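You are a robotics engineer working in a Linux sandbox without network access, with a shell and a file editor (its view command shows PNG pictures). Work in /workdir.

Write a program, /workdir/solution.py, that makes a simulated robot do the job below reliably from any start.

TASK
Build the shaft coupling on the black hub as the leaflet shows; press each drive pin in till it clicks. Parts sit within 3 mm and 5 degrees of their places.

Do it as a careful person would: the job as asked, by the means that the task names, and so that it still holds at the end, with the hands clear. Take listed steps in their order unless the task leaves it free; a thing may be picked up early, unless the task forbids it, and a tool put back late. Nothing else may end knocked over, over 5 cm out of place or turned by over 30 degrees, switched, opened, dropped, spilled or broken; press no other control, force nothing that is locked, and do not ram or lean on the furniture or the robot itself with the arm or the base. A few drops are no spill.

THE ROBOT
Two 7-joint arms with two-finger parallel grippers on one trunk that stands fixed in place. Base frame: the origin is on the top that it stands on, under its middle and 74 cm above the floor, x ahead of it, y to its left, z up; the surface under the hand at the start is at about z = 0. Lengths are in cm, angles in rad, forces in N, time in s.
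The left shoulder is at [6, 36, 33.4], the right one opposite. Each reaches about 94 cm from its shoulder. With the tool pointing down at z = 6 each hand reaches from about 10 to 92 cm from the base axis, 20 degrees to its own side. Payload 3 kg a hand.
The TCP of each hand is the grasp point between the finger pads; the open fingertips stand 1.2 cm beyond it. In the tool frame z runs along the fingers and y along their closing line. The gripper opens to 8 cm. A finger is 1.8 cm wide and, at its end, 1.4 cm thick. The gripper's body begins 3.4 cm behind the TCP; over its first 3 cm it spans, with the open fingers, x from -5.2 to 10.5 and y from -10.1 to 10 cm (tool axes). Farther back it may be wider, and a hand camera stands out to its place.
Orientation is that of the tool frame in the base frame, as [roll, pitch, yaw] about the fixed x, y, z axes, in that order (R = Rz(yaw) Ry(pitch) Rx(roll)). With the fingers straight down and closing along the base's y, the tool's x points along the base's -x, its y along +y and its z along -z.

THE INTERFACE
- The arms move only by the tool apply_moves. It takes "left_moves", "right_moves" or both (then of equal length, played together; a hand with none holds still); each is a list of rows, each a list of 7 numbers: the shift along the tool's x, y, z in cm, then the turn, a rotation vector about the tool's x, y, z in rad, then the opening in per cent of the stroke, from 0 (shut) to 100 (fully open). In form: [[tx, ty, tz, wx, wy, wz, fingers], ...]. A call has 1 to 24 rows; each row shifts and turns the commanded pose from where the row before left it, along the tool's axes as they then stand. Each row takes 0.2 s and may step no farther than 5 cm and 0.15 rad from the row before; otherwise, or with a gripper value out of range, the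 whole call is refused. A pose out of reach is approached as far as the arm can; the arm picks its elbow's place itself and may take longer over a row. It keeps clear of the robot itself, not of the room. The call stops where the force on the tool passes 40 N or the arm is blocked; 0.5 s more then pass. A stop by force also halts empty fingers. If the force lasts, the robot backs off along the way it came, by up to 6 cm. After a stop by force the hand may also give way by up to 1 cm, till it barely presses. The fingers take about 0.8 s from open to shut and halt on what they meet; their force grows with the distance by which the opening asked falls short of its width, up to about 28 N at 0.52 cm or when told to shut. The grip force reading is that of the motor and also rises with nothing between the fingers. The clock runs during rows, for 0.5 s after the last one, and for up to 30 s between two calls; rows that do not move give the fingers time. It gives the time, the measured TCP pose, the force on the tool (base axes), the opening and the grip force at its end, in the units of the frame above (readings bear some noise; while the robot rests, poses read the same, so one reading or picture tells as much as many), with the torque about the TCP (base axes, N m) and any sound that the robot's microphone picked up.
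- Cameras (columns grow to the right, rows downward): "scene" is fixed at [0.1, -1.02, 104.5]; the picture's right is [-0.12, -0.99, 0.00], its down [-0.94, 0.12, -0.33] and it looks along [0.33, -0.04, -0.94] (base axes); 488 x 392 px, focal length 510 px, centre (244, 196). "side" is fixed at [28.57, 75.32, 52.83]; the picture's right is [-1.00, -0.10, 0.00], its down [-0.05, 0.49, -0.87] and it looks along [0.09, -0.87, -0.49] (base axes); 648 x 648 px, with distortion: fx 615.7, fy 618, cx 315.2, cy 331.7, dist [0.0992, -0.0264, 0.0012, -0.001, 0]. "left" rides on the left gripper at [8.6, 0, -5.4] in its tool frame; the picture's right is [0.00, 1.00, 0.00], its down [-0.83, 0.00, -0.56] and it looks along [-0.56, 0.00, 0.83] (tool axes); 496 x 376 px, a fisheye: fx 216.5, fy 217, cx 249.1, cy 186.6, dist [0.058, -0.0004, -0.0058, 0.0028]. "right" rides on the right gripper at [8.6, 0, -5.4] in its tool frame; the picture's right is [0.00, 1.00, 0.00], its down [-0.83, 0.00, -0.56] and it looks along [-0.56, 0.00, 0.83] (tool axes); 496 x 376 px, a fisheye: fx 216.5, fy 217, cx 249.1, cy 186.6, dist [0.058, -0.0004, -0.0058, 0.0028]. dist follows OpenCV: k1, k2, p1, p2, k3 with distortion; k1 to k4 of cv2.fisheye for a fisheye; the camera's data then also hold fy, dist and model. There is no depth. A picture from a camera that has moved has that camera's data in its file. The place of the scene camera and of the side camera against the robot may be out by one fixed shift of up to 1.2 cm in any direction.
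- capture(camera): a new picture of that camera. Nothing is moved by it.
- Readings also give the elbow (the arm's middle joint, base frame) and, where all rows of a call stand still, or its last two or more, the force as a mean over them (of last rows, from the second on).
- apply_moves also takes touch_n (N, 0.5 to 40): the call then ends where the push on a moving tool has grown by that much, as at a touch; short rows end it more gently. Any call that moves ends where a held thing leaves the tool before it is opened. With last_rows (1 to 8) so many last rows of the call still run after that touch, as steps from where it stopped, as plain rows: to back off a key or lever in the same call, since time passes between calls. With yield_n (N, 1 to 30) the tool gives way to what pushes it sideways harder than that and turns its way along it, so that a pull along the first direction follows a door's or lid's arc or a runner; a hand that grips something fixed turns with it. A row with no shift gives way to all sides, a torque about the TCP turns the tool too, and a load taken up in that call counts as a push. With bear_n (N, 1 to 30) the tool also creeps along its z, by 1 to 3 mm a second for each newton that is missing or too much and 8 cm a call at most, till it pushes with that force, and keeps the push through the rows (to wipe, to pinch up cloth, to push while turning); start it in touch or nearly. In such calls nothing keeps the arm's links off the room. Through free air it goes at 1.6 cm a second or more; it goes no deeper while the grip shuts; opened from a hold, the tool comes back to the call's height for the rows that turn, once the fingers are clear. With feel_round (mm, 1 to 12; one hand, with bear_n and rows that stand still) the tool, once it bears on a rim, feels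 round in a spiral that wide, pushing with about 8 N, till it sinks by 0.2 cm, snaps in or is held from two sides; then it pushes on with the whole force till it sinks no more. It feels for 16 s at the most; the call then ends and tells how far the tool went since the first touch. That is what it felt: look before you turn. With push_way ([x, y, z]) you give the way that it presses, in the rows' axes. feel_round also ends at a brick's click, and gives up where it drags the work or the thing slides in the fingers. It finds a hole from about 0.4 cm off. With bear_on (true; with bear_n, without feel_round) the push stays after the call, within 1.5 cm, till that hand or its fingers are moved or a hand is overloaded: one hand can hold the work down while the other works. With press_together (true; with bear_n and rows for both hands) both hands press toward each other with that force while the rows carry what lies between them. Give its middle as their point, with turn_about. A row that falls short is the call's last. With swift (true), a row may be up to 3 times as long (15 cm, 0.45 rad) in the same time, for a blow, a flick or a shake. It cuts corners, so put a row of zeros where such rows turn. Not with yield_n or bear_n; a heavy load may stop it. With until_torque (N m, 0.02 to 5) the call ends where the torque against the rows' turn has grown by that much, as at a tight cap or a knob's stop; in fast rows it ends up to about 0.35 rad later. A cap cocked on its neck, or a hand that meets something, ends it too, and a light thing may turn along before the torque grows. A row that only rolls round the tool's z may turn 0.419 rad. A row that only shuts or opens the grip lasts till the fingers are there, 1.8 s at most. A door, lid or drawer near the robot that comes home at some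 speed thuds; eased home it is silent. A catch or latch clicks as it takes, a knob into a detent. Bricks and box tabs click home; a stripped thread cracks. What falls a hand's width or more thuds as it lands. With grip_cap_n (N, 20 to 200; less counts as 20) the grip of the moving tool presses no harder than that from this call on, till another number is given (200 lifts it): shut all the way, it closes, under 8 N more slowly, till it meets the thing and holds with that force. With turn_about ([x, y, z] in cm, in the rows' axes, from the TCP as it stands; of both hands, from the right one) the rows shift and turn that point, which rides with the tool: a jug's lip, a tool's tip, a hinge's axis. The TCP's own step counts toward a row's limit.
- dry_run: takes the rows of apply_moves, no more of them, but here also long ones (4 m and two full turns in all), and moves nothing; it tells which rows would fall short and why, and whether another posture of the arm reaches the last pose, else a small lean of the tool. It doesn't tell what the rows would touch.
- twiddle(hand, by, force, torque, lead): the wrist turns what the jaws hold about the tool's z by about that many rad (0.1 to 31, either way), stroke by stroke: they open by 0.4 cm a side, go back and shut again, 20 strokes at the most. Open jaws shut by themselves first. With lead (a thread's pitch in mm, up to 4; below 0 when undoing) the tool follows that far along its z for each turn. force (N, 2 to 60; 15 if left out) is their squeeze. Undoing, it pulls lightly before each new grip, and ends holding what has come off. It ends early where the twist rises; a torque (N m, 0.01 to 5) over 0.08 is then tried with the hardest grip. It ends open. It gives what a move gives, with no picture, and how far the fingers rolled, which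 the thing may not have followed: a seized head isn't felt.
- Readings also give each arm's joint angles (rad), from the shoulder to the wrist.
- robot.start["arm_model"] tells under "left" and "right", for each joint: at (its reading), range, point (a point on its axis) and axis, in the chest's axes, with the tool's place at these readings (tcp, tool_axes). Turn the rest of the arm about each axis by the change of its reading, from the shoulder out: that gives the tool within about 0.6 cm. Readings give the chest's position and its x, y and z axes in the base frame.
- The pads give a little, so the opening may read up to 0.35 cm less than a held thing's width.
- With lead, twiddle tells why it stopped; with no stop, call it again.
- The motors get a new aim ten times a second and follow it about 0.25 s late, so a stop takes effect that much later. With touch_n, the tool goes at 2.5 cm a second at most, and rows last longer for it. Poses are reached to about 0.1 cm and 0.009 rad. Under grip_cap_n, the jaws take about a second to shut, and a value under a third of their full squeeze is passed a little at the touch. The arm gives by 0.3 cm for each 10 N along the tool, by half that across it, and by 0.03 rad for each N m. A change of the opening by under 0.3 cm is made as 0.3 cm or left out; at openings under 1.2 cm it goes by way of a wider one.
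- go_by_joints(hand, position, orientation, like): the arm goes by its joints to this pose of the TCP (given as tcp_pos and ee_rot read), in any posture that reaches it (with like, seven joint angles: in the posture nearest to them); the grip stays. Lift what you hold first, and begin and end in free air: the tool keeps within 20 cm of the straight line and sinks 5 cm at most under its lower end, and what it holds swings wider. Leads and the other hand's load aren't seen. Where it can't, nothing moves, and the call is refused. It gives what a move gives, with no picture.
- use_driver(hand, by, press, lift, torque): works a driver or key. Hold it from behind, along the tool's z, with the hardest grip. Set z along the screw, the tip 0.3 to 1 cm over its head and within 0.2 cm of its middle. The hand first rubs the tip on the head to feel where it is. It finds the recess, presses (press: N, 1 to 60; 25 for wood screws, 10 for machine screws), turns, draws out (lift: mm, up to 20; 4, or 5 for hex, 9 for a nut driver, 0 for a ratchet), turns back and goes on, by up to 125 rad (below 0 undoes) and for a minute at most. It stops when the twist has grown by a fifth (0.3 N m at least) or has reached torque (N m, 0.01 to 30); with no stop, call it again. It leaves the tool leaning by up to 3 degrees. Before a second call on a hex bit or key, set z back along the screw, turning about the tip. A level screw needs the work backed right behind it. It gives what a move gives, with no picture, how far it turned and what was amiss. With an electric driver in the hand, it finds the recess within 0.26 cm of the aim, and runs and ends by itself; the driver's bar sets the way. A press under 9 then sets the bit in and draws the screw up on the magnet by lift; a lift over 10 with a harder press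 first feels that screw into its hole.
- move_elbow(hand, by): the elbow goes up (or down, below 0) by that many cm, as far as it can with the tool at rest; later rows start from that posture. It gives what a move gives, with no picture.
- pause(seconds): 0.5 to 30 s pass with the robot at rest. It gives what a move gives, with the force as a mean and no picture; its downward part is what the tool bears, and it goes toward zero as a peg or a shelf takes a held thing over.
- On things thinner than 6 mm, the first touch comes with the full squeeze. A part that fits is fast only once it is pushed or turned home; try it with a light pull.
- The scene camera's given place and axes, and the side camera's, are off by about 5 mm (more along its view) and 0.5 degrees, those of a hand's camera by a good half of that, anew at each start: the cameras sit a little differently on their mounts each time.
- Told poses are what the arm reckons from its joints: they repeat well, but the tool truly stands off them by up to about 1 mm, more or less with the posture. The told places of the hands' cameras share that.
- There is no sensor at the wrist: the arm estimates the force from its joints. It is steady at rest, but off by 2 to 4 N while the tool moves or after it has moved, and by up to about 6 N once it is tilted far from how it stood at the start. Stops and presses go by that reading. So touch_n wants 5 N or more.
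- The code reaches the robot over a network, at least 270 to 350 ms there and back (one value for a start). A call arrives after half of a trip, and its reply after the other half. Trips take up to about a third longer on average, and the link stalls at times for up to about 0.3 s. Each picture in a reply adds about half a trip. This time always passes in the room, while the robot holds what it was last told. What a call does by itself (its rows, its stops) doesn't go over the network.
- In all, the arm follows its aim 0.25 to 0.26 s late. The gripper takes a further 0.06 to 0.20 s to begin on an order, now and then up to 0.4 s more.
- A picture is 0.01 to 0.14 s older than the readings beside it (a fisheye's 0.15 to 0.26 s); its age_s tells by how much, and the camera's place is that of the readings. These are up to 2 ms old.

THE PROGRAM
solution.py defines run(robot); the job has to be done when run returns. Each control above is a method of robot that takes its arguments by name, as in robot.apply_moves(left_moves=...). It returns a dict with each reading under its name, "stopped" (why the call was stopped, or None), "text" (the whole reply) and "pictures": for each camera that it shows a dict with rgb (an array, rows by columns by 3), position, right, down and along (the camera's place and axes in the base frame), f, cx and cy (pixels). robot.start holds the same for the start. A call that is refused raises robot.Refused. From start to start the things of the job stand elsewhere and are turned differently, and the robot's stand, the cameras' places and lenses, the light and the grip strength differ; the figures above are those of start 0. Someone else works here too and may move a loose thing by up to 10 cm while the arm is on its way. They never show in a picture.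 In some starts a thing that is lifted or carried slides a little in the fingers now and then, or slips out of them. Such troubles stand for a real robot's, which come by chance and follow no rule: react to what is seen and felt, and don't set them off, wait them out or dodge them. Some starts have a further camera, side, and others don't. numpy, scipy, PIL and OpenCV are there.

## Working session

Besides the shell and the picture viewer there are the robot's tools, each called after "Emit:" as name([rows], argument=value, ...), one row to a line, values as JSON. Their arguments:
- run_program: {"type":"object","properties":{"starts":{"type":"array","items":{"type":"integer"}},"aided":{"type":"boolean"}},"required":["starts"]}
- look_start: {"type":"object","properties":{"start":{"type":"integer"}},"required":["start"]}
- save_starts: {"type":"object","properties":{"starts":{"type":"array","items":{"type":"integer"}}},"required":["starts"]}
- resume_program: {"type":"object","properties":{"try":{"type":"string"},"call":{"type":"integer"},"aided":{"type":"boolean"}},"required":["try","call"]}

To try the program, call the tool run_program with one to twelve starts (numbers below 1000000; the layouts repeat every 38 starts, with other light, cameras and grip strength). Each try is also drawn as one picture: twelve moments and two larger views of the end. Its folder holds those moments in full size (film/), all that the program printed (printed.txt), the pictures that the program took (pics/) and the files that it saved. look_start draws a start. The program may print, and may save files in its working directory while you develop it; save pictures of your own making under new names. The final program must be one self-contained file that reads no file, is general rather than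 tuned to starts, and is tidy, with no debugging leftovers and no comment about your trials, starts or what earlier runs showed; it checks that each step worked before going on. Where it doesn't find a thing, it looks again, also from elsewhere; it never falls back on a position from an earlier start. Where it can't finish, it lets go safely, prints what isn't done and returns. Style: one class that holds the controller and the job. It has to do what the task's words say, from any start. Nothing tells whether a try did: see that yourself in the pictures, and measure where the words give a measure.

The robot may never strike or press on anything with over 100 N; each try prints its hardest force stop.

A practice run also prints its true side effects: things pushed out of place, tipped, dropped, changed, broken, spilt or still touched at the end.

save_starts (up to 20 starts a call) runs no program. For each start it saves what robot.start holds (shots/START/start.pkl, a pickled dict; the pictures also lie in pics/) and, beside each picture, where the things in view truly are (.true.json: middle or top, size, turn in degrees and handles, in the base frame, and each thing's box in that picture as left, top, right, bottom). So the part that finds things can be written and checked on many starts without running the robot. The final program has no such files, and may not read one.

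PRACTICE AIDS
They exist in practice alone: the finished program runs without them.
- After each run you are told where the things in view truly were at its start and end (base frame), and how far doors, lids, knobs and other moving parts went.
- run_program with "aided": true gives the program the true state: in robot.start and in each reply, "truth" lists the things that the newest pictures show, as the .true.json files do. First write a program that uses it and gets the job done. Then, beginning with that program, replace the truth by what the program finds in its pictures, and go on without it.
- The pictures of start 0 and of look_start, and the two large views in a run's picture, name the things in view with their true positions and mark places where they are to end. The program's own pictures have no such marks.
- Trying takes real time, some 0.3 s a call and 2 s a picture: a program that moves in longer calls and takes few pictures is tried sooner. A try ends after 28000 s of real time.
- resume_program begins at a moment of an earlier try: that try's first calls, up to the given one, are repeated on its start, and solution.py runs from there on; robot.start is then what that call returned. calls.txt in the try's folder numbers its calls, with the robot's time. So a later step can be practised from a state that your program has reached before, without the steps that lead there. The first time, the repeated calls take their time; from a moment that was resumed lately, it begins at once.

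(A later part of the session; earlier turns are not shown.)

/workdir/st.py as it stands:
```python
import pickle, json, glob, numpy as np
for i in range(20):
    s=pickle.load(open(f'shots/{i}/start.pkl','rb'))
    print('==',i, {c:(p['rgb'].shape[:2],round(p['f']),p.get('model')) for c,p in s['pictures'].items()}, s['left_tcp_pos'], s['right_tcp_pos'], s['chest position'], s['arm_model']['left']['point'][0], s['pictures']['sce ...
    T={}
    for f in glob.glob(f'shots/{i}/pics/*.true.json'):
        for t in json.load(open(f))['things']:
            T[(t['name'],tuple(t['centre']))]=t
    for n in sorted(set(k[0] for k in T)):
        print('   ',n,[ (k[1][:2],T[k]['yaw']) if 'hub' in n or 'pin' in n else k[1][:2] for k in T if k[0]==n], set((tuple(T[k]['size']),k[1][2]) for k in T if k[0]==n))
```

```bash
cd /workdir; python3 -c "
import cv2, numpy as np
im=cv2.imread('shots/0/pics/000_left.png')
im=cv2.rotate(im,cv2.ROTATE_180)
cv2.imwrite('v/l0.png',cv2.resize(im[50:340,140:496],None,fx=4,fy=4,interpolation=cv2.INTER_CUBIC))
ims=[cv2.imread(f'shots/{i}/pics/000_scene.png') for i in range(18,40)]
print([im.shape for im in ims])
rows=[np.hstack([cv2.resize(im,(488,392)) for im in ims[r*4:r*4+4]]) for r in range(3)]
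cv2.imwrite(f'v/scenes2.png',np.vstack(rows))
ims=ims[12:]+ims[:2]
rows=[np.hstack([cv2.resize(im,(488,392)) for im in ims[r*4:r*4+4]]) for r in range(3)]
cv2.imwrite(f'v/scenes3.png',np.vstack(rows))
"; sed -i 's/range(20)/range(20,40)/' st.py; python3 st.py | grep -v "rubber\|brass\|nylon\|drive pin" | cut -c1-330
```

```text
[(392, 488, 3), (392, 488, 3), (392, 488, 3), (392, 488, 3), (392, 488, 3), (392, 488, 3), (392, 488, 3), (392, 488, 3), (392, 488, 3), (392, 488, 3), (392, 488, 3), (392, 488, 3), (392, 488, 3), (392, 488, 3), (392, 488, 3), (392, 488, 3), (392, 488, 3), (392, 488, 3), (392, 488, 3), (392, 488, 3), (392, 488, 3), (392, 488, 3)]
== 20 {'scene': ((392, 488), 538, None), 'right': ((376, 496), 216, 'fisheye'), 'left': ((376, 496), 216, 'fisheye'), 'side': ((648, 648), 874, 'radial')} [55.95, 18.18, 33.85] [55.75, -28.33, 29.59] [0.01, -0.0, 33.4] [6.0, 36.0, 0.0] [ -6.96   8.53 142.19]
    driven hub [((41.2, -41.2), 6.0)] {((13.6, 13.6, 4.6), 2.3)}
    driving hub [((31.2, -8.0), -93.0)] {((13.6, 13.6, 5.4), 2.7)}
== 21 {'scene': ((392, 488), 374, None), 'right': ((376, 496), 216, 'fisheye'), 'left': ((376, 496), 216, 'fisheye'), 'side': ((648, 648), 697, 'radial')} [57.85, 13.35, 27.78] [44.79, -31.04, 28.52] [0.01, 0.01, 33.4] [6.0, 36.0, 0.0] [  6.3    2.25 109.81]
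    driven hub [((37.2, -14.1), -81.0)] {((13.6, 13.6, 4.6), 2.3)}
    driving hub [((32.0, 2.0), -90.0)] {((13.6, 13.6, 5.4), 2.7)}
== 22 {'scene': ((392, 488), 442, None), 'right': ((376, 496), 216, 'fisheye'), 'left': ((376, 496), 216, 'fisheye'), 'side': ((648, 648), 874, 'radial')} [53.04, 39.39, 26.84] [56.09, -12.9, 34.85] [-0.0, -0.01, 33.42] [6.0, 36.0, 0.0] [ 38.46   0.87 114.93]
    driven hub [((42.1, -0.5), -109.0)] {((13.6, 13.6, 4.6), 2.3)}
    driving hub [((21.7, 6.7), 173.0)] {((13.6, 13.6, 5.4), 2.7)}
== 23 {'scene': ((392, 488), 416, None), 'right': ((376, 496), 216, 'fisheye'), 'left': ((376, 496), 216, 'fisheye'), 'side': ((648, 648), 739, 'radial')} [50.16, 38.91, 29.74] [54.91, -10.45, 27.76] [-0.02, 0.01, 33.4] [6.0, 36.0, 0.0] [  6.57 -11.1  103.61]
    driven hub [((32.3, -13.5), 8.0)] {((13.6, 13.6, 4.6), 2.3)}
    driving hub [((29.3, 11.3), 92.0)] {((13.6, 13.6, 5.4), 2.7)}
== 24 {'scene': ((392, 488), 429, None), 'right': ((376, 496), 216, 'fisheye'), 'left': ((376, 496), 216, 'fisheye'), 'side': ((648, 648), 842, 'radial')} [49.33, 29.19, 29.29] [64.41, -22.79, 26.16] [-0.01, -0.0, 33.42] [6.0, 36.0, 0.0] [  7.92  -2.2  111.1 ]
    driven hub [((48.1, 6.7), -86.0)] {((13.6, 13.6, 4.6), 2.3)}
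    driving hub [((32.1, 11.4), -90.0)] {((13.6, 13.6, 5.4), 2.7)}
== 25 {'scene': ((392, 488), 477, None), 'right': ((376, 496), 216, 'fisheye'), 'left': ((376, 496), 216, 'fisheye'), 'side': ((648, 648), 616, 'radial')} [55.39, 18.22, 25.98] [49.02, -27.04, 28.36] [-0.0, 0.03, 33.39] [6.0, 36.0, 0.0] [  9.71  -3.01 108.26]
    driven hub [((30.2, -41.0), 1.0)] {((13.6, 13.6, 4.6), 2.3)}
    driving hub [((24.6, -10.6), -61.0)] {((13.6, 13.6, 5.4), 2.7)}
== 26 {'scene': ((392, 488), 435, None), 'right': ((376, 496), 216, 'fisheye'), 'left': ((376, 496), 216, 'fisheye'), 'side': ((648, 648), 769, 'radial')} [61.27, 23.77, 35.78] [57.06, -27.37, 32.16] [0.01, 0.01, 33.4] [6.0, 36.0, 0.0] [  3.17  -7.78 107.03]
    driven hub [((44.4, -36.4), -171.0)] {((13.6, 13.6, 4.6), 2.3)}
    driving hub [((35.5, -10.3), 2.0)] {((13.6, 13.6, 5.4), 2.7)}
== 27 {'scene': ((392, 488), 361, None), 'right': ((376, 496), 216, 'fisheye'), 'left': ((376, 496), 216, 'fisheye'), 'side': ((648, 648), 668, 'radial')} [61.89, 19.67, 27.7] [53.72, -24.72, 28.52] [0.0, -0.0, 33.39] [6.0, 36.0, 0.0] [  4.43  -5.61 102.74]
    driven hub [((40.9, -19.7), 95.0)] {((13.6, 13.6, 4.6), 2.3)}
    driving hub [((26.2, 6.6), -93.0)] {((13.6, 13.6, 5.4), 2.7)}
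== 28 {'scene': ((392, 488), 463, None), 'right': ((376, 496), 216, 'fisheye'), 'left': ((376, 496), 216, 'fisheye'), 'side': ((648, 648), 874, 'radial')} [56.24, -5.48, 32.47] [37.01, -47.25, 29.82] [0.02, 0.01, 33.41] [6.0, 36.0, 0.0] [ -3.36  -0.98 110.02]
    driven hub [((34.8, -22.7), -97.0)] {((13.6, 13.6, 4.6), 2.3)}
    driving hub [((18.7, 5.4), -63.0)] {((13.6, 13.6, 5.4), 2.7)}
== 29 {'scene': ((392, 488), 470, None), 'right': ((376, 496), 216, 'fisheye'), 'left': ((376, 496), 216, 'fisheye'), 'side': ((648, 648), 846, 'radial')} [60.71, 26.21, 33.53] [49.22, -16.8, 35.81] [0.01, 0.0, 33.41] [6.0, 36.0, 0.0] [  0.53  11.99 106.39]
    driven hub [((45.9, -19.6), -72.0)] {((13.6, 13.6, 4.6), 2.3)}
    driving hub [((31.8, 2.9), -87.0)] {((13.6, 13.6, 5.4), 2.7)}
== 30 {'scene': ((392, 488), 414, None), 'right': ((376, 496), 216, 'fisheye'), 'left': ((376, 496), 216, 'fisheye'), 'side': ((648, 648), 701, 'radial')} [49.55, 28.25, 33.82] [57.49, -15.85, 29.39] [-0.01, 0.01, 33.4] [6.0, 36.0, 0.0] [  6.8   -5.5  108.11]
    driven hub [((42.2, -31.3), -89.0)] {((13.6, 13.6, 4.6), 2.3)}
    driving hub [((34.7, 0.7), -95.0)] {((13.6, 13.6, 5.4), 2.7)}
== 31 {'scene': ((392, 488), 524, None), 'right': ((376, 496), 216, 'fisheye'), 'left': ((376, 496), 216, 'fisheye'), 'side': ((648, 648), 786, 'radial')} [60.21, 19.85, 32.99] [58.3, -29.84, 33.78] [0.02, 0.01, 33.39] [6.0, 36.0, 0.0] [  8.64   4.96 103.39]
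    driven hub [((42.9, -38.4), 50.0)] {((13.6, 13.6, 4.6), 2.3)}
    driving hub [((28.4, -3.2), -97.0)] {((13.6, 13.6, 5.4), 2.7)}
== 32 {'scene': ((392, 488), 430, None), 'right': ((376, 496), 216, 'fisheye'), 'left': ((376, 496), 216, 'fisheye'), 'side': ((648, 648), 654, 'radial')} [49.25, 21.47, 30.29] [62.09, -30.13, 29.1] [0.0, 0.01, 33.4] [6.0, 36.0, 0.0] [  9.64 -18.91 106.38]
    driven hub [((48.3, -12.2), -87.0)] {((13.6, 13.6, 4.6), 2.3)}
    driving hub [((32.8, 0.1), -90.0)] {((13.6, 13.6, 5.4), 2.7)}
== 33 {'scene': ((392, 488), 418, None), 'right': ((376, 496), 216, 'fisheye'), 'left': ((376, 496), 216, 'fisheye'), 'side': ((648, 648), 781, 'radial')} [52.84, 34.84, 25.64] [53.29, -17.11, 26.71] [0.0, -0.02, 33.4] [6.0, 36.0, 0.0] [  9.63  17.4  105.45]
    driven hub [((44.3, -21.6), -81.0)] {((13.6, 13.6, 4.6), 2.3)}
    driving hub [((32.9, -0.4), -179.0)] {((13.6, 13.6, 5.4), 2.7)}
== 34 {'scene': ((392, 488), 423, None), 'right': ((376, 496), 216, 'fisheye'), 'left': ((376, 496), 216, 'fisheye'), 'side': ((648, 648), 874, 'radial')} [37.9, 48.99, 29.68] [48.49, 0.49, 28.87] [-0.0, -0.02, 33.39] [6.0, 36.0, 0.0] [ 14.26   4.46 105.95]
    driven hub [((45.8, -13.1), 88.0)] {((13.6, 13.6, 4.6), 2.3)}
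    driving hub [((25.0, 10.3), -115.0)] {((13.6, 13.6, 5.4), 2.7)}
== 35 {'scene': ((392, 488), 405, None), 'right': ((376, 496), 216, 'fisheye'), 'left': ((376, 496), 216, 'fisheye'), 'side': ((648, 648), 798, 'radial')} [53.35, 17.05, 26.26] [58.4, -23.19, 32.46] [0.0, 0.01, 33.39] [6.0, 36.0, 0.0] [ -3.35   0.17 100.16]
    driven hub [((37.5, -20.3), -87.0)] {((13.6, 13.6, 4.6), 2.3)}
    driving hub [((22.9, 0.2), 160.0)] {((13.6, 13.6, 5.4), 2.7)}
== 36 {'scene': ((392, 488), 538, None), 'right': ((376, 496), 216, 'fisheye'), 'left': ((376, 496), 216, 'fisheye'), 'side': ((648, 648), 766, 'radial')} [56.68, 37.07, 32.01] [56.59, -7.16, 36.34] [0.0, -0.01, 33.39] [6.0, 36.0, 0.0] [  6.3   10.12 113.02]
    driven hub [((44.4, -18.3), -173.0)] {((13.6, 13.6, 4.6), 2.3)}
    driving hub [((29.8, 9.0), -90.0)] {((13.6, 13.6, 5.4), 2.7)}
== 37 {'scene': ((392, 488), 538, None), 'right': ((376, 496), 216, 'fisheye'), 'left': ((376, 496), 216, 'fisheye'), 'side': ((648, 648), 638, 'radial')} [50.16, 15.94, 32.27] [50.21, -26.89, 26.31] [-0.0, -0.01, 33.4] [6.0, 36.0, 0.0] [ 13.08  19.67 147.23]
    driven hub [((37.7, -29.4), 108.0)] {((13.6, 13.6, 4.6), 2.3)}
    driving hub [((25.3, 1.9), -175.0)] {((13.6, 13.6, 5.4), 2.7)}
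== 38 {'scene': ((392, 488), 525, None), 'right': ((376, 496), 216, 'fisheye'), 'left': ((376, 496), 216, 'fisheye'), 'side': ((648, 648), 874, 'radial')} [66.05, 12.44, 33.67] [48.23, -40.68, 26.53] [-0.01, 0.0, 33.39] [6.0, 36.0, 0.0] [  9.17   1.95 107.24]
    driven hub [((38.9, -42.5), -101.0)] {((13.6, 13.6, 4.6), 2.3)}
    driving hub [((27.9, -8.6), 179.0)] {((13.6, 13.6, 5.4), 2.7)}
== 39 {'scene': ((392, 488), 407, None), 'right': ((376, 496), 216, 'fisheye'), 'left': ((376, 496), 216, 'fisheye'), 'side': ((648, 648), 874, 'radial')} [45.53, 30.68, 35.28] [62.85, -10.62, 31.42] [-0.0, -0.02, 33.39] [6.0, 36.0, 0.0] [  5.02  -2.65 109.49]
    driven hub [((40.1, -9.2), -178.0)] {((13.6, 13.6, 4.6), 2.3)}
    driving hub [((17.7, 14.2), -131.0)] {((13.6, 13.6, 5.4), 2.7)}
```

View /workdir/v/l0.png

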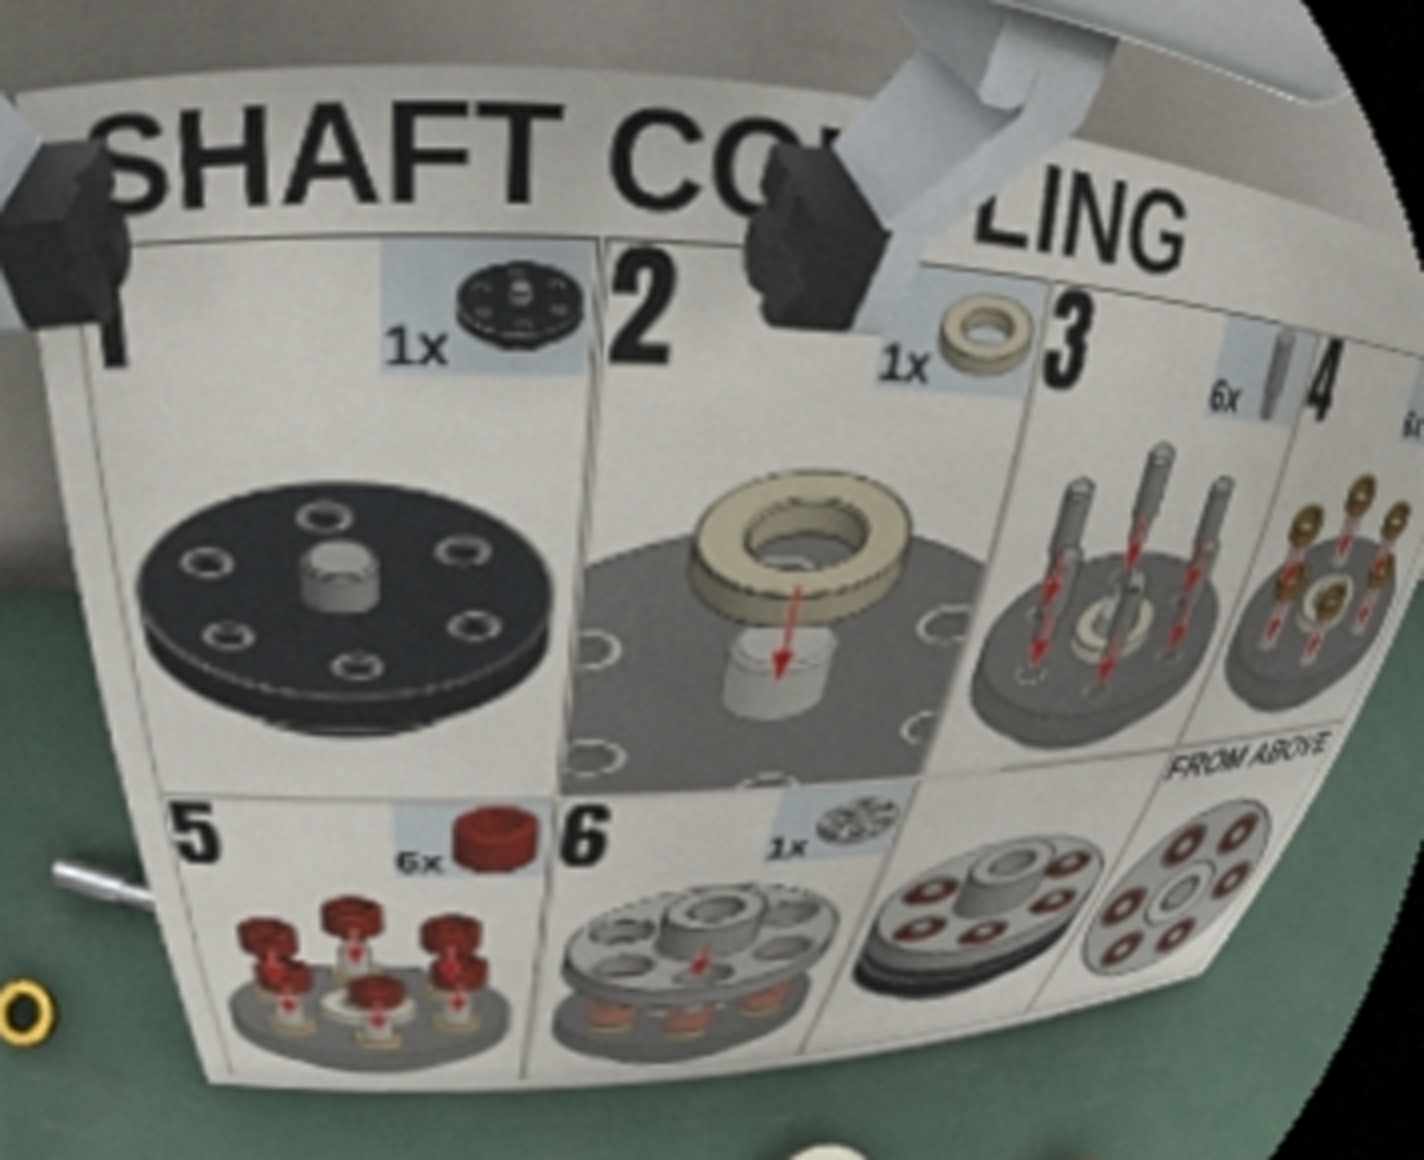

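View /workdir/v/scenes2.png

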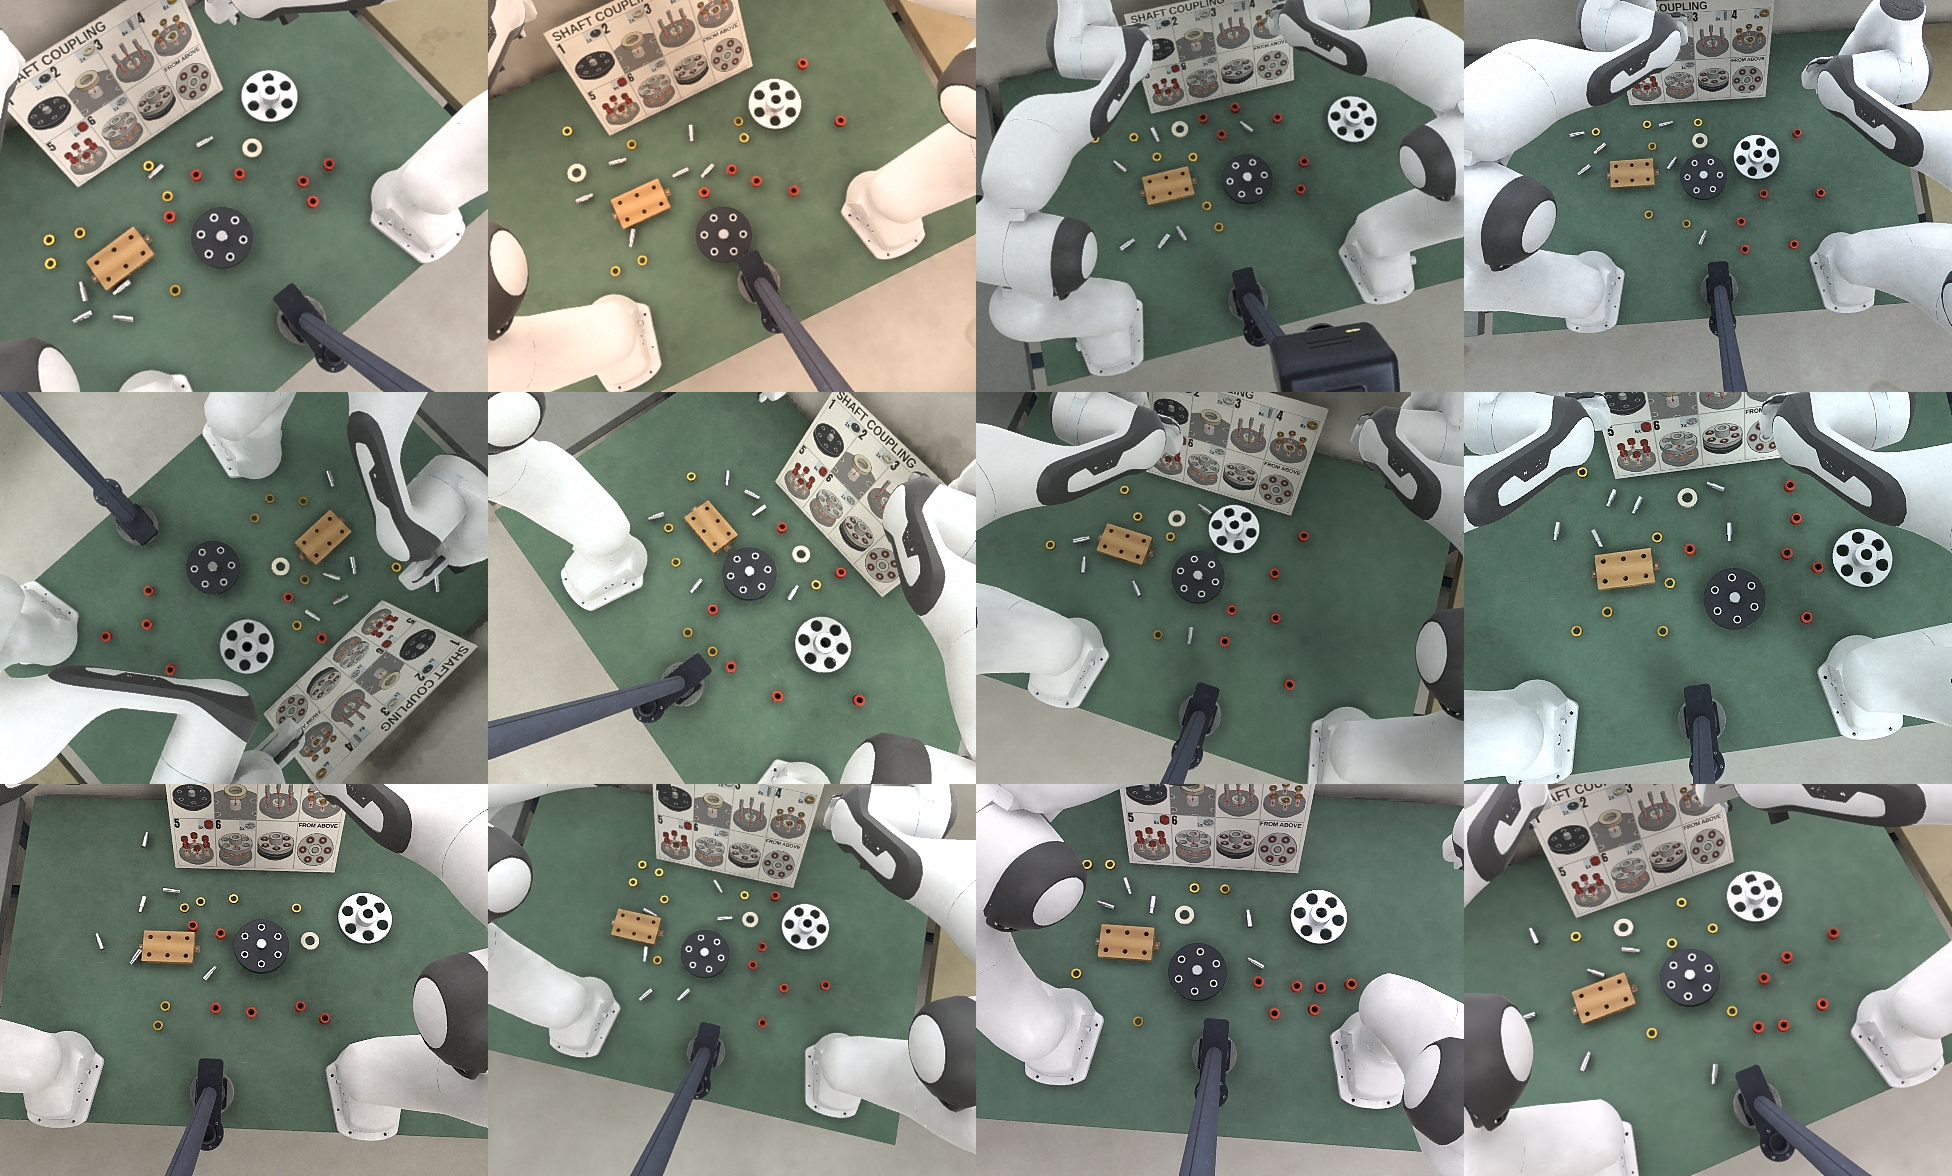

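```bash
cd /workdir; cat > base.py <<'E'
import numpy as np, pickle, time, os
from scipy.spatial.transform import Rotation as Rot
def pose(r,h):
    return np.array(r[h+'_tcp_pos'],float), Rot.from_euler('xyz',r[h+'_ee_rot']).as_matrix()
def Rz(a): return Rot.from_rotvec([0,0,a]).as_matrix()
def Ry(a): return Rot.from_rotvec([0,a,0]).as_matrix()
def down(az,tilt=0.0):
    # tool x (camera side) points to azimuth az; tilt>0 raises the camera side
    return Rz(az)@np.diag([1.,-1,-1])@Ry(tilt)
def rows_to(p0,R0,p1,R1,g,step=4.0,turn=0.14):
    w=Rot.from_matrix(R0.T@R1).as_rotvec()
    n=int(max(1,np.ceil(np.linalg.norm(p1-p0)/step),np.ceil(np.linalg.norm(w)/turn)))
    rows=[];R=R0
    for i in range(n):
        rows.append([*(R.T@(p1-p0)/n),*(w/n),g]); R=R@Rot.from_rotvec(w/n).as_matrix()
    return [[float(x) for x in r] for r in rows]
class X:
    def __init__(s,robot):
        s.robot=robot; s.r=robot.start; s.log=[]; s.g={'left':100,'right':100}
    def go(s,h,p,R,g=None,step=4.0,**k):
        if g is not None: s.g[h]=g
        rows=rows_to(*pose(s.r,h),np.array(p,float),R,s.g[h],step)
        for i in range(0,len(rows),24):
            t=time.time()
            s.r=s.robot.apply_moves(**{h+'_moves':rows[i:i+24]},**k)
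        q,Q=pose(s.r,h)
        print('go',h,np.round(p,2),'err',np.round(q-p,2),np.round(Rot.from_matrix(Q@R.T).as_rotvec(),3),s.r['stopped'],'F',s.r[h+'_contact_force'],'w',s.r[h+'_width'],'t',s.r['time_s'],list(s.r.get('pictures',{})),round(time.time()-t,1))
        return s.r
    def cap(s,c,tag=''):
        r=s.robot.capture(camera=c)
        s.log.append(dict(tag=tag,cam=c,pic=r['pictures'][c],r={k:v for k,v in s.r.items() if k!='pictures'},truth=r.get('truth')))
        return r
    def save(s): pickle.dump(s.log,open('log.pkl','wb'))
E
cat base.py > solution.py; cat >> solution.py <<'E'
def run(robot):
    x=X(robot)
    print(os.getcwd(), [a for a in dir(robot) if not a.startswith('_')])
    print(robot.start.get('truth'))
    pi=np.pi
    x.go('left',[45,25,28],down(pi))
    print(x.r['text']); print({k:v for k,v in x.r.items() if k not in('pictures','text')})
    r=x.cap('left','a'); print(r['text'], r.keys())
    print(robot.dry_run(left_moves=[[0,0,5,0,0,0,100],[0,0,0,0,0,3,100],[-60,0,0,0,0,0,100]]))
    # leaflet
    x.go('left',[58,8,20],down(pi,-0.2)); x.cap('left','leaf1')
    x.go('left',[58,-6,20],down(pi,-0.2)); x.cap('left','leaf2')
    x.go('left',[45,5,22],down(pi))
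    # hub
    x.go('left',[30,-8.6,12],down(pi)); x.cap('left','hub1')
    x.go('left',[30,-8.6,12],down(pi,0.4)); x.cap('left','hub2')
    x.go('left',[40,-2.5,12],down(pi)); 
    x.go('left',[42,-2.5,5],down(pi,0.3)); x.cap('left','pin1')
    x.go('left',[46,-5,9],down(pi,0.3)); x.cap('left','spacer')
    x.go('left',[35,14,12],down(pi,0.3)); x.cap('left','block')
    x.go('left',[44.2,10.5,5],down(pi,0.3)); x.cap('left','collar')
    x.go('left',[40,10,20],down(pi,0.0),g=0); x.cap('side','side'); x.cap('left','shut')
    x.go('right',[39,-42.5,12],down(pi,0.4)); x.cap('right','driven')
    x.go('right',[39,-42.5,9],down(pi,0.0)); x.cap('right','driven2')
    x.go('right',[39,-42.5,14],down(pi,0.0));
    x.go('right',[24,-28.8,12],down(pi,0.0));
    x.go('right',[24,-28.8,6],down(pi,0.3)); x.cap('right','buf')
    print(x.r['text'])
    x.save()
E
```

```text
(no output)
```

Emit:
run_program(starts=[0], aided=true)

```text
start 0: the program ran to its end; ended at 39 s after 32 calls; force stops 0; side effects: none; picture: runs/003_start0/film.png
truly, at the start (base frame, cm): driving hub middle [27.9, -8.6, 2.7], turned 179.0 degrees; brass collar middle [58.8, 23.9, 0.4], turned -175.0 degrees; rubber buffer middle [33.0, -21.9, 1.0], turned 19.0 degrees; brass collar middle [18.8, 7.5, 0.4], turned -16.0 degrees; rubber buffer middle [49.8, -15.9, 1.0], turned -127.0 degrees; brass collar middle [44.7, -28.4, 0.4], turned 44.0 degrees; rubber buffer middle [28.2, -20.0, 1.0], turned -169.0 degrees; brass collar middle [44.2, 10.5, 0.4], turned -134.0 degrees; rubber buffer middle [13.5, -20.5, 1.0], turned -105.0 degrees; brass collar middle [42.5, 28.2, 0.4], turned 177.0 degrees; rubber buffer middle [23.1, -28.8, 1.0], turned 177.0 degrees; brass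 collar middle [17.1, 16.1, 0.4], turned 65.0 degrees; rubber buffer middle [37.7, -18.9, 1.0], turned 92.0 degrees; nylon spacer middle [51.7, -5.0, 0.5], turned 2.0 degrees; driven hub middle [38.9, -42.5, 2.3], turned -101.0 degrees; drive pin middle [41.8, -2.5, 0.7], turned -170.0 degrees
truly, at the end (base frame, cm): driving hub middle [27.9, -8.6, 2.7], turned 179.0 degrees; brass collar middle [58.8, 23.9, 0.4], turned -175.0 degrees; rubber buffer middle [33.0, -21.9, 1.0], turned 19.0 degrees; brass collar middle [18.8, 7.5, 0.4], turned -16.0 degrees; rubber buffer middle [49.8, -15.9, 1.0], turned -127.0 degrees; brass collar middle [44.7, -28.4, 0.4], turned 44.0 degrees; rubber buffer middle [28.2, -20.0, 1.0], turned -169.0 degrees; brass collar middle [44.2, 10.5, 0.4], turned -134.0 degrees; rubber buffer middle [13.5, -20.5, 1.0], turned -105.0 degrees; brass collar middle [42.5, 28.2, 0.4], turned 177.0 degrees; rubber buffer middle [23.1, -28.8, 1.0], turned 177.0 degrees; brass collar middle [17.1, 16.1, 0.4], turned 65.0 degrees; rubber buffer middle [37.7, -18.9, 1.0], turned 92.0 degrees; nylon spacer middle [51.7, -5.0, 0.5], turned 2.0 degrees; driven hub middle [38.9, -42.5, 2.3], turned -101.0 degrees; drive pin middle [41.8, -2.5, 0.7], turned -170.0 degrees
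5  5 22] err [ 0.07  0.03 -0.05] [-0.006  0.    -0.007] None F [0.8, 0.2, 2.0] w 8.0 t 12.1 [] 1.4
go left [30.  -8.6 12. ] err [ 0.02 -0.07  0.02] [ 0.002 -0.002  0.001] None F [-0.3, -0.7, 0.4] w 8.0 t 14.2 [] 1.6
go left [30.  -8.6 12. ] err [-0.01 -0.03  0.  ] [ 0.001  0.001 -0.002] None F [0.3, 0.9, 0.9] w 8.0 t 16.2 [] 1.1
go left [40.  -2.5 12. ] err [-0.04  0.12 -0.03] [-0.004  0.004  0.001] None F [-0.2, -0.1, 2.0] w 8.0 t 18.1 [] 1.2
go left [42.  -2.5  5. ] err [ 0.03 -0.06  0.  ] [-0.002 -0.003  0.002] None F [-0.2, -0.1, 2.1] w 8.0 t 19.6 [] 1.2
go left [46 -5  9] err [-0.01  0.07 -0.07] [ 0.001 -0.003  0.001] None F [-0.1, 1.3, 1.7] w 8.0 t 21.4 [] 0.8
go left [35 14 12] err [0.01 0.05 0.13] [-0.003 -0.005  0.003] None F [1.1, -0.1, 0.9] w 8.0 t 24.0 [] 1.2
go left [44.2 10.5  5. ] err [ 0.02 -0.05 -0.16] [ 0.003  0.014 -0.002] None F [-1.1, -0.7, 2.6] w 8.0 t 26.2 [] 1.4
go left [40 10 20] err [-0.14  0.04  0.01] [ 0.004 -0.005  0.002] None F [0.8, 0.7, 2.0] w 0.0 t 28.5 [] 1.0
go right [ 39.  -42.5  12. ] err [ 0.03 -0.08 -0.01] [ 0.005  0.001 -0.003] None F [-0.5, -0.2, 0.7] w 8.0 t 31.5 [] 1.2
go right [ 39.  -42.5   9. ] err [ 0.06 -0.02  0.03] [-0.004 -0.     0.004] None F [0.5, -0.7, -2.2] w 8.0 t 33.4 [] 0.9
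go right [ 39.  -42.5  14. ] err [-0.04  0.04  0.03] [-0.006 -0.004 -0.004] None F [1.0, 1.0, -1.9] w 8.0 t 35.2 [] 0.8
go right [ 24.  -28.8  12. ] err [ 9.87 -9.06  1.32] [-0.006 -0.002 -0.004] None F [0.4, 1.4, -0.7] w 8.0 t 37.2 [] 1.5
go right [ 24.  -28.8   6. ] err [ 9.69 -8.83  7.24] [-0.004 -0.293 -0.003] None F [0.2, 0.5, -1.7] w 8.0 t 38.3 [] 0.7
time_s: 38.3
left_tcp_pos: [39.86, 10.0, 20.02]
left_ee_rot: [3.138, 0.007, -3.14]
left_contact_force: [0.8, -0.5, 2.8]
left_ft_torque: [0.03, 0.04, 0.07]
left_width: 0.0
left_grip_force: 21.1
left_joint angles: [0.401, -0.148, 0.262, 2.62, 0.051, 0.661, 0.621]
left_elbow: [8.1, 32.79, 65.81]
right_tcp_pos: [33.69, -37.63, 13.24]
right_ee_rot: [-3.138, -0.007, 3.138]
right_contact_force: [0.2, 0.5, -1.7]
right_ft_torque: [-0.06, 0.09, 0.15]
right_width: 8.0
right_grip_force: 0.1
right_joint angles: [0.74, -0.604, -1.108, 3.032, -0.976, 0.668, 0.581]
right_elbow: [0.0, -51.48, 61.49]
right hand out of reach, approached as far as the arm can: row 1 (row 1: the arm would meet the robot's body; short by 3.6 cm and 0.07 rad)
right joints allow a turn about the tool's z of: [1.396, 0.0]
chest position: [0.01, 0.0, 33.4]
chest axes: [[1.0, 0.0, 0.0], [0.0, 1.0, 0.0], [0.0, 0.0, 1.0]]
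```

```bash
cd /workdir; ls -R runs/003_start0 | head -60; head -c 1500 runs/003_start0/printed.txt; echo; echo ....; sed -n 3,50p runs/003_start0/printed.txt | cut -c1-900; head -5 runs/003_start0/calls.txt | cut -c1-300
```

```text
runs/003_start0:
calls.txt
film
film.png
log.pkl
pics
printed.txt
solution.py

runs/003_start0/film:
00_0s.png
01_7s.png
02_7s.png
03_12s.png
04_18s.png
05_18s.png
06_24s.png
07_24s.png
08_29s.png
09_35s.png
10_35s.png
11_39s.png

runs/003_start0/pics:
000_left.json
000_left.png
000_right.json
000_right.png
000_scene.json
000_scene.png
000_side.json
000_side.png
002_left.json
002_left.png
006_left.json
006_left.png
008_left.json
008_left.png
012_left.json
012_left.png
014_left.json
014_left.png
018_left.json
018_left.png
020_left.json
020_left.png
023_left.json
023_left.png
025_left.json
025_left.png
027_side.json
027_side.png
028_left.json
028_left.png
031_right.json
031_right.png
033_right.json
033_right.png
038_right.json
038_right.png
/workdir/runs/003_start0 ['Refused', 'start']
[{'name': 'driving hub', 'centre': [27.9, -8.6, 2.7], 'size': [13.6, 13.6, 5.4], 'yaw': 179.0, 'tilt': 0, 'foot_top_z': [0.0, 5.4]}, {'name': 'brass collar', 'centre': [58.8, 23.9, 0.4], 'size': [2.4, 2.4, 0.8], 'yaw': -175.0, 'tilt': 0, 'foot_top_z': [0.0, 0.8]}, {'name': 'rubber buffer', 'centre': [33.0, -21.9, 1.0], 'size': [2.6, 2.6, 2.0], 'yaw': 19.0, 'tilt': 0, 'foot_top_z': [0.0, 2.0]}, {'name': 'brass collar', 'centre': [18.8, 7.5, 0.4], 'size': [2.4, 2.4, 0.8], 'yaw': -16.0, 'tilt': 0, 'foot_top_z': [0.0, 0.8]}, {'name': 'rubber buffer', 'centre': [49.8, -15.9, 1.0], 'size': [2.6, 2.6, 2.0], 'yaw': -127.0, 'tilt': 0, 'foot_top_z': [0.0, 2.0]}, {'name': 'brass collar', 'centre': [44.7, -28.4, 0.4], 'size': [2.4, 2.4, 0.8], 'yaw': 44.0, 'tilt': 0, 'foot_top_z':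 [0.0, 0.8]}, {'name': 'rubber buffer', 'centre': [28.2, -20.0, 1.0], 'size': [2.6, 2.6, 2.0], 'yaw': -169.0, 'tilt': 0, 'foot_top_z': [0.0, 2.0]}, {'name': 'brass collar', 'centre': [44.2, 10.5, 0.4], 'size': [2.4, 2.4, 0.8], 'yaw': -134.0, 'tilt': 0, 'foot_top_z': [0.0, 0.8]}, {'name': 'rubber buffer', 'centre': [13.5, -20.5, 1.0], 'size': [2.6, 2.6, 2.0], 'yaw': -105.0, 'tilt': 0, 'foot_top_z': [0.0, 2.0]}, {'name': 'brass collar', 'centre': [42.5, 28.2, 0.4], 'size': [2.4, 2.4, 0.8], 'yaw': 177.0, 'tilt': 0, 'foot_top_z': [0.0, 0.8]}, {'name': 'rubber buffer', 'centre': [23.1, -28.8, 1.0], 'size': [2.6, 2.6, 2.0], 'yaw': 177.0, 'tilt': 0, 'foot_top_z': [0.0, 2.0]}
....
go left [45 25 28] err [ 0.13 -0.08  0.05] [0.001 0.    0.001] None F [0.3, -0.6, 1.2] w 8.0 t 2.9 [] 1.5
time_s: 2.9
left_tcp_pos: [45.13, 24.92, 28.05]
left_ee_rot: [3.141, 0.0, -3.141]
left_contact_force: [0.3, -0.6, 1.2]
left_ft_torque: [0.1, 0.14, -0.02]
left_width: 8.0
left_grip_force: 0.2
left_joint angles: [0.347, -0.363, -0.072, 2.595, -0.033, 0.909, 0.302]
left_elbow: [2.89, 37.81, 65.89]
right_tcp_pos: [46.27, -34.15, 26.65]
right_ee_rot: [3.141, 0.0, -3.14]
right_contact_force: [0.2, 1.3, -1.3]
right_ft_torque: [-0.11, -0.06, -0.05]
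right_width: 8.0
right_grip_force: 0.0
right_joint angles: [0.012, -0.351, 0.033, 2.625, 0.014, 0.866, 0.033]
right_elbow: [2.9, -35.79, 65.89]
left joints allow a turn about the tool's z of: [4.712, -1.92]
chest position: [0.01, 0.0, 33.4]
chest axes: [[1.0, 0.0, 0.0], [0.0, 1.0, 0.0], [0.0, 0.0, 1.0]]
{'stopped': None, 'time_s': 2.9, 'left_tcp_pos': [45.13, 24.92, 28.05], 'left_ee_rot': [3.141, 0.0, -3.141], 'left_contact_force': [0.3, -0.6, 1.2], 'left_ft_torque': [0.1, 0.14, -0.02], 'left_width': 8.0, 'left_grip_force': 0.2, 'left_joint angles': [0.347, -0.363, -0.072, 2.595, -0.033, 0.909, 0.302], 'left_elbow': [2.89, 37.81, 65.89], 'right_tcp_pos': [46.27, -34.15, 26.65], 'right_ee_rot': [3.141, 0.0, -3.14], 'right_contact_force': [0.2, 1.3, -1.3], 'right_ft_torque': [-0.11, -0.06, -0.05], 'right_width': 8.0, 'right_grip_force': 0.0, 'right_joint angles': [0.012, -0.351, 0.033, 2.625, 0.014, 0.866, 0.033], 'right_elbow': [2.9, -35.79, 65.89], "left joints allow a turn about the tool's z of": [4.712, -1.92], 'chest position': [0.01, 0.0, 33.4], 'chest axes': [[1.0, 0.0, 0.0], [0.0, 1.0, 0.0], [0.0, 0.0, 1.0]], 'truth': [{'name': 'driving hub', 'centre': [27.9, -8.6, 2.7], 'size': [
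taken dict_keys(['stopped', 'text', 'taken', 'truth', 'pictures'])
{'stopped': None, 'text': "left hand would fall short: row 3 (row 3: the arm would meet the robot's body; short by 39.3 cm and 0.0 rad; another posture of the arm reaches the last pose)", 'left hand would fall short': "row 3 (row 3: the arm would meet the robot's body; short by 39.3 cm and 0.0 rad; another posture of the arm reaches the last pose)", 'truth': [{'name': 'driving hub', 'centre': [27.9, -8.6, 2.7], 'size': [13.6, 13.6, 5.4], 'yaw': 179.0, 'tilt': 0, 'foot_top_z': [0.0, 5.4]}, {'name': 'brass collar', 'centre': [58.8, 23.9, 0.4], 'size': [2.4, 2.4, 0.8], 'yaw': -175.0, 'tilt': 0, 'foot_top_z': [0.0, 0.8]}, {'name': 'rubber buffer', 'centre': [33.0, -21.9, 1.0], 'size': [2.6, 2.6, 2.0], 'yaw': 19.0, 'tilt': 0, 'foot_top_z': [0.0, 2.0]}, {'name': 'brass collar', 'centre': [18.8, 7.5, 0.4], 'size': [2.4, 2.4, 0.8], 'yaw': -16.0, 'tilt': 0, 'foot_top_z': [0.0, 0.8]}, {'name': 'ru
go left [58  8 20] err [-0.09  0.11 -0.07] [ 0.002 -0.001  0.001] None F [0.0, 0.4, 1.3] w 8.0 t 6.6 [] 1.4
go left [58 -6 20] err [-0.1  -0.03  0.03] [0.004 0.001 0.002] None F [0.0, -0.1, 1.2] w 8.0 t 8.8 [] 1.0
go left [45  5 22] err [ 0.07  0.03 -0.05] [-0.006  0.    -0.007] None F [0.8, 0.2, 2.0] w 8.0 t 12.1 [] 1.4
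go left [30.  -8.6 12. ] err [ 0.02 -0.07  0.02] [ 0.002 -0.002  0.001] None F [-0.3, -0.7, 0.4] w 8.0 t 14.2 [] 1.6
go left [30.  -8.6 12. ] err [-0.01 -0.03  0.  ] [ 0.001  0.001 -0.002] None F [0.3, 0.9, 0.9] w 8.0 t 16.2 [] 1.1
go left [40.  -2.5 12. ] err [-0.04  0.12 -0.03] [-0.004  0.004  0.001] None F [-0.2, -0.1, 2.0] w 8.0 t 18.1 [] 1.2
go left [42.  -2.5  5. ] err [ 0.03 -0.06  0.  ] [-0.002 -0.003  0.002] None F [-0.2, -0.1, 2.1] w 8.0 t 19.6 [] 1.2
go left [46 -5  9] err [-0.01  0.07 -0.07] [ 0.001 -0.003  0.001] None F [-0.1, 1.3, 1.7] w 8.0 t 21.4 [] 0.8
go left [35 14 12] err [0.01 0.05 0.13] [-0.003 -0.005  0.003] None F [1.1, -0.1, 0.9] w 8.0 t 24.0 [] 1.2
go left [44.2 10.5  5. ] err [ 0.02 -0.05 -0.16] [ 0.003  0.014 -0.002] None F [-1.1, -0.7, 2.6] w 8.0 t 26.2 [] 1.4
go left [40 10 20] err [-0.14  0.04  0.01] [ 0.004 -0.005  0.002] None F [0.8, 0.7, 2.0] w 0.0 t 28.5 [] 1.0
go right [ 39.  -42.5  12. ] err [ 0.03 -0.08 -0.01] [ 0.005  0.001 -0.003] None F [-0.5, -0.2, 0.7] w 8.0 t 31.5 [] 1.2
go right [ 39.  -42.5   9. ] err [ 0.06 -0.02  0.03] [-0.004 -0.     0.004] None F [0.5, -0.7, -2.2] w 8.0 t 33.4 [] 0.9
go right [ 39.  -42.5  14. ] err [-0.04  0.04  0.03] [-0.006 -0.004 -0.004] None F [1.0, 1.0, -1.9] w 8.0 t 35.2 [] 0.8
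go right [ 24.  -28.8  12. ] err [ 9.87 -9.06  1.32] [-0.006 -0.002 -0.004] None F [0.4, 1.4, -0.7] w 8.0 t 37.2 [] 1.5
go right [ 24.  -28.8   6. ] err [ 9.69 -8.83  7.24] [-0.004 -0.293 -0.003] None F [0.2, 0.5, -1.7] w 8.0 t 38.3 [] 0.7
time_s: 38.3
left_tcp_pos: [39.86, 10.0, 20.02]
left_ee_rot: [3.138, 0.007, -3.14]
left_contact_force: [0.8, -0.5, 2.8]
left_ft_torque: [0.03, 0.04, 0.07]
left_width: 0.0
left_grip_force: 21.1
left_joint angles: [0.401, -0.148, 0.262, 2.62, 0.051, 0.661, 0.621]
1 2.9 s apply_moves
2 3.2 s capture
3 3.8 s dry_run
4 6.6 s apply_moves
5 7.0 s capture
```

```bash
cd /workdir; cat > tools.py <<'E'
import cv2, numpy as np, pickle
def montage(ims,cols,out,scale=1.0,size=None):
    ims=[cv2.resize(i,size,interpolation=cv2.INTER_CUBIC) if size else cv2.resize(i,None,fx=scale,fy=scale,interpolation=cv2.INTER_CUBIC) for i in ims]
    while len(ims)%cols: ims.append(np.zeros_like(ims[0]))
    cv2.imwrite(out,np.vstack([np.hstack(ims[i:i+cols]) for i in range(0,len(ims),cols)]))
def bgr(p): return np.ascontiguousarray(p['rgb'][...,::-1])
E
python3 -c "
from tools import *
L={l['tag']:l for l in pickle.load(open('runs/003_start0/log.pkl','rb'))}
montage([cv2.rotate(bgr(L[t]['pic']),cv2.ROTATE_180) for t in ['leaf2']],1,'v/a.png',2.5)
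montage([bgr(L[t]['pic']) for t in ['hub1','hub2','pin1','spacer','block','collar','shut','driven','driven2']],3,'v/b.png',1.3)
"
```

```text
(no output)
```

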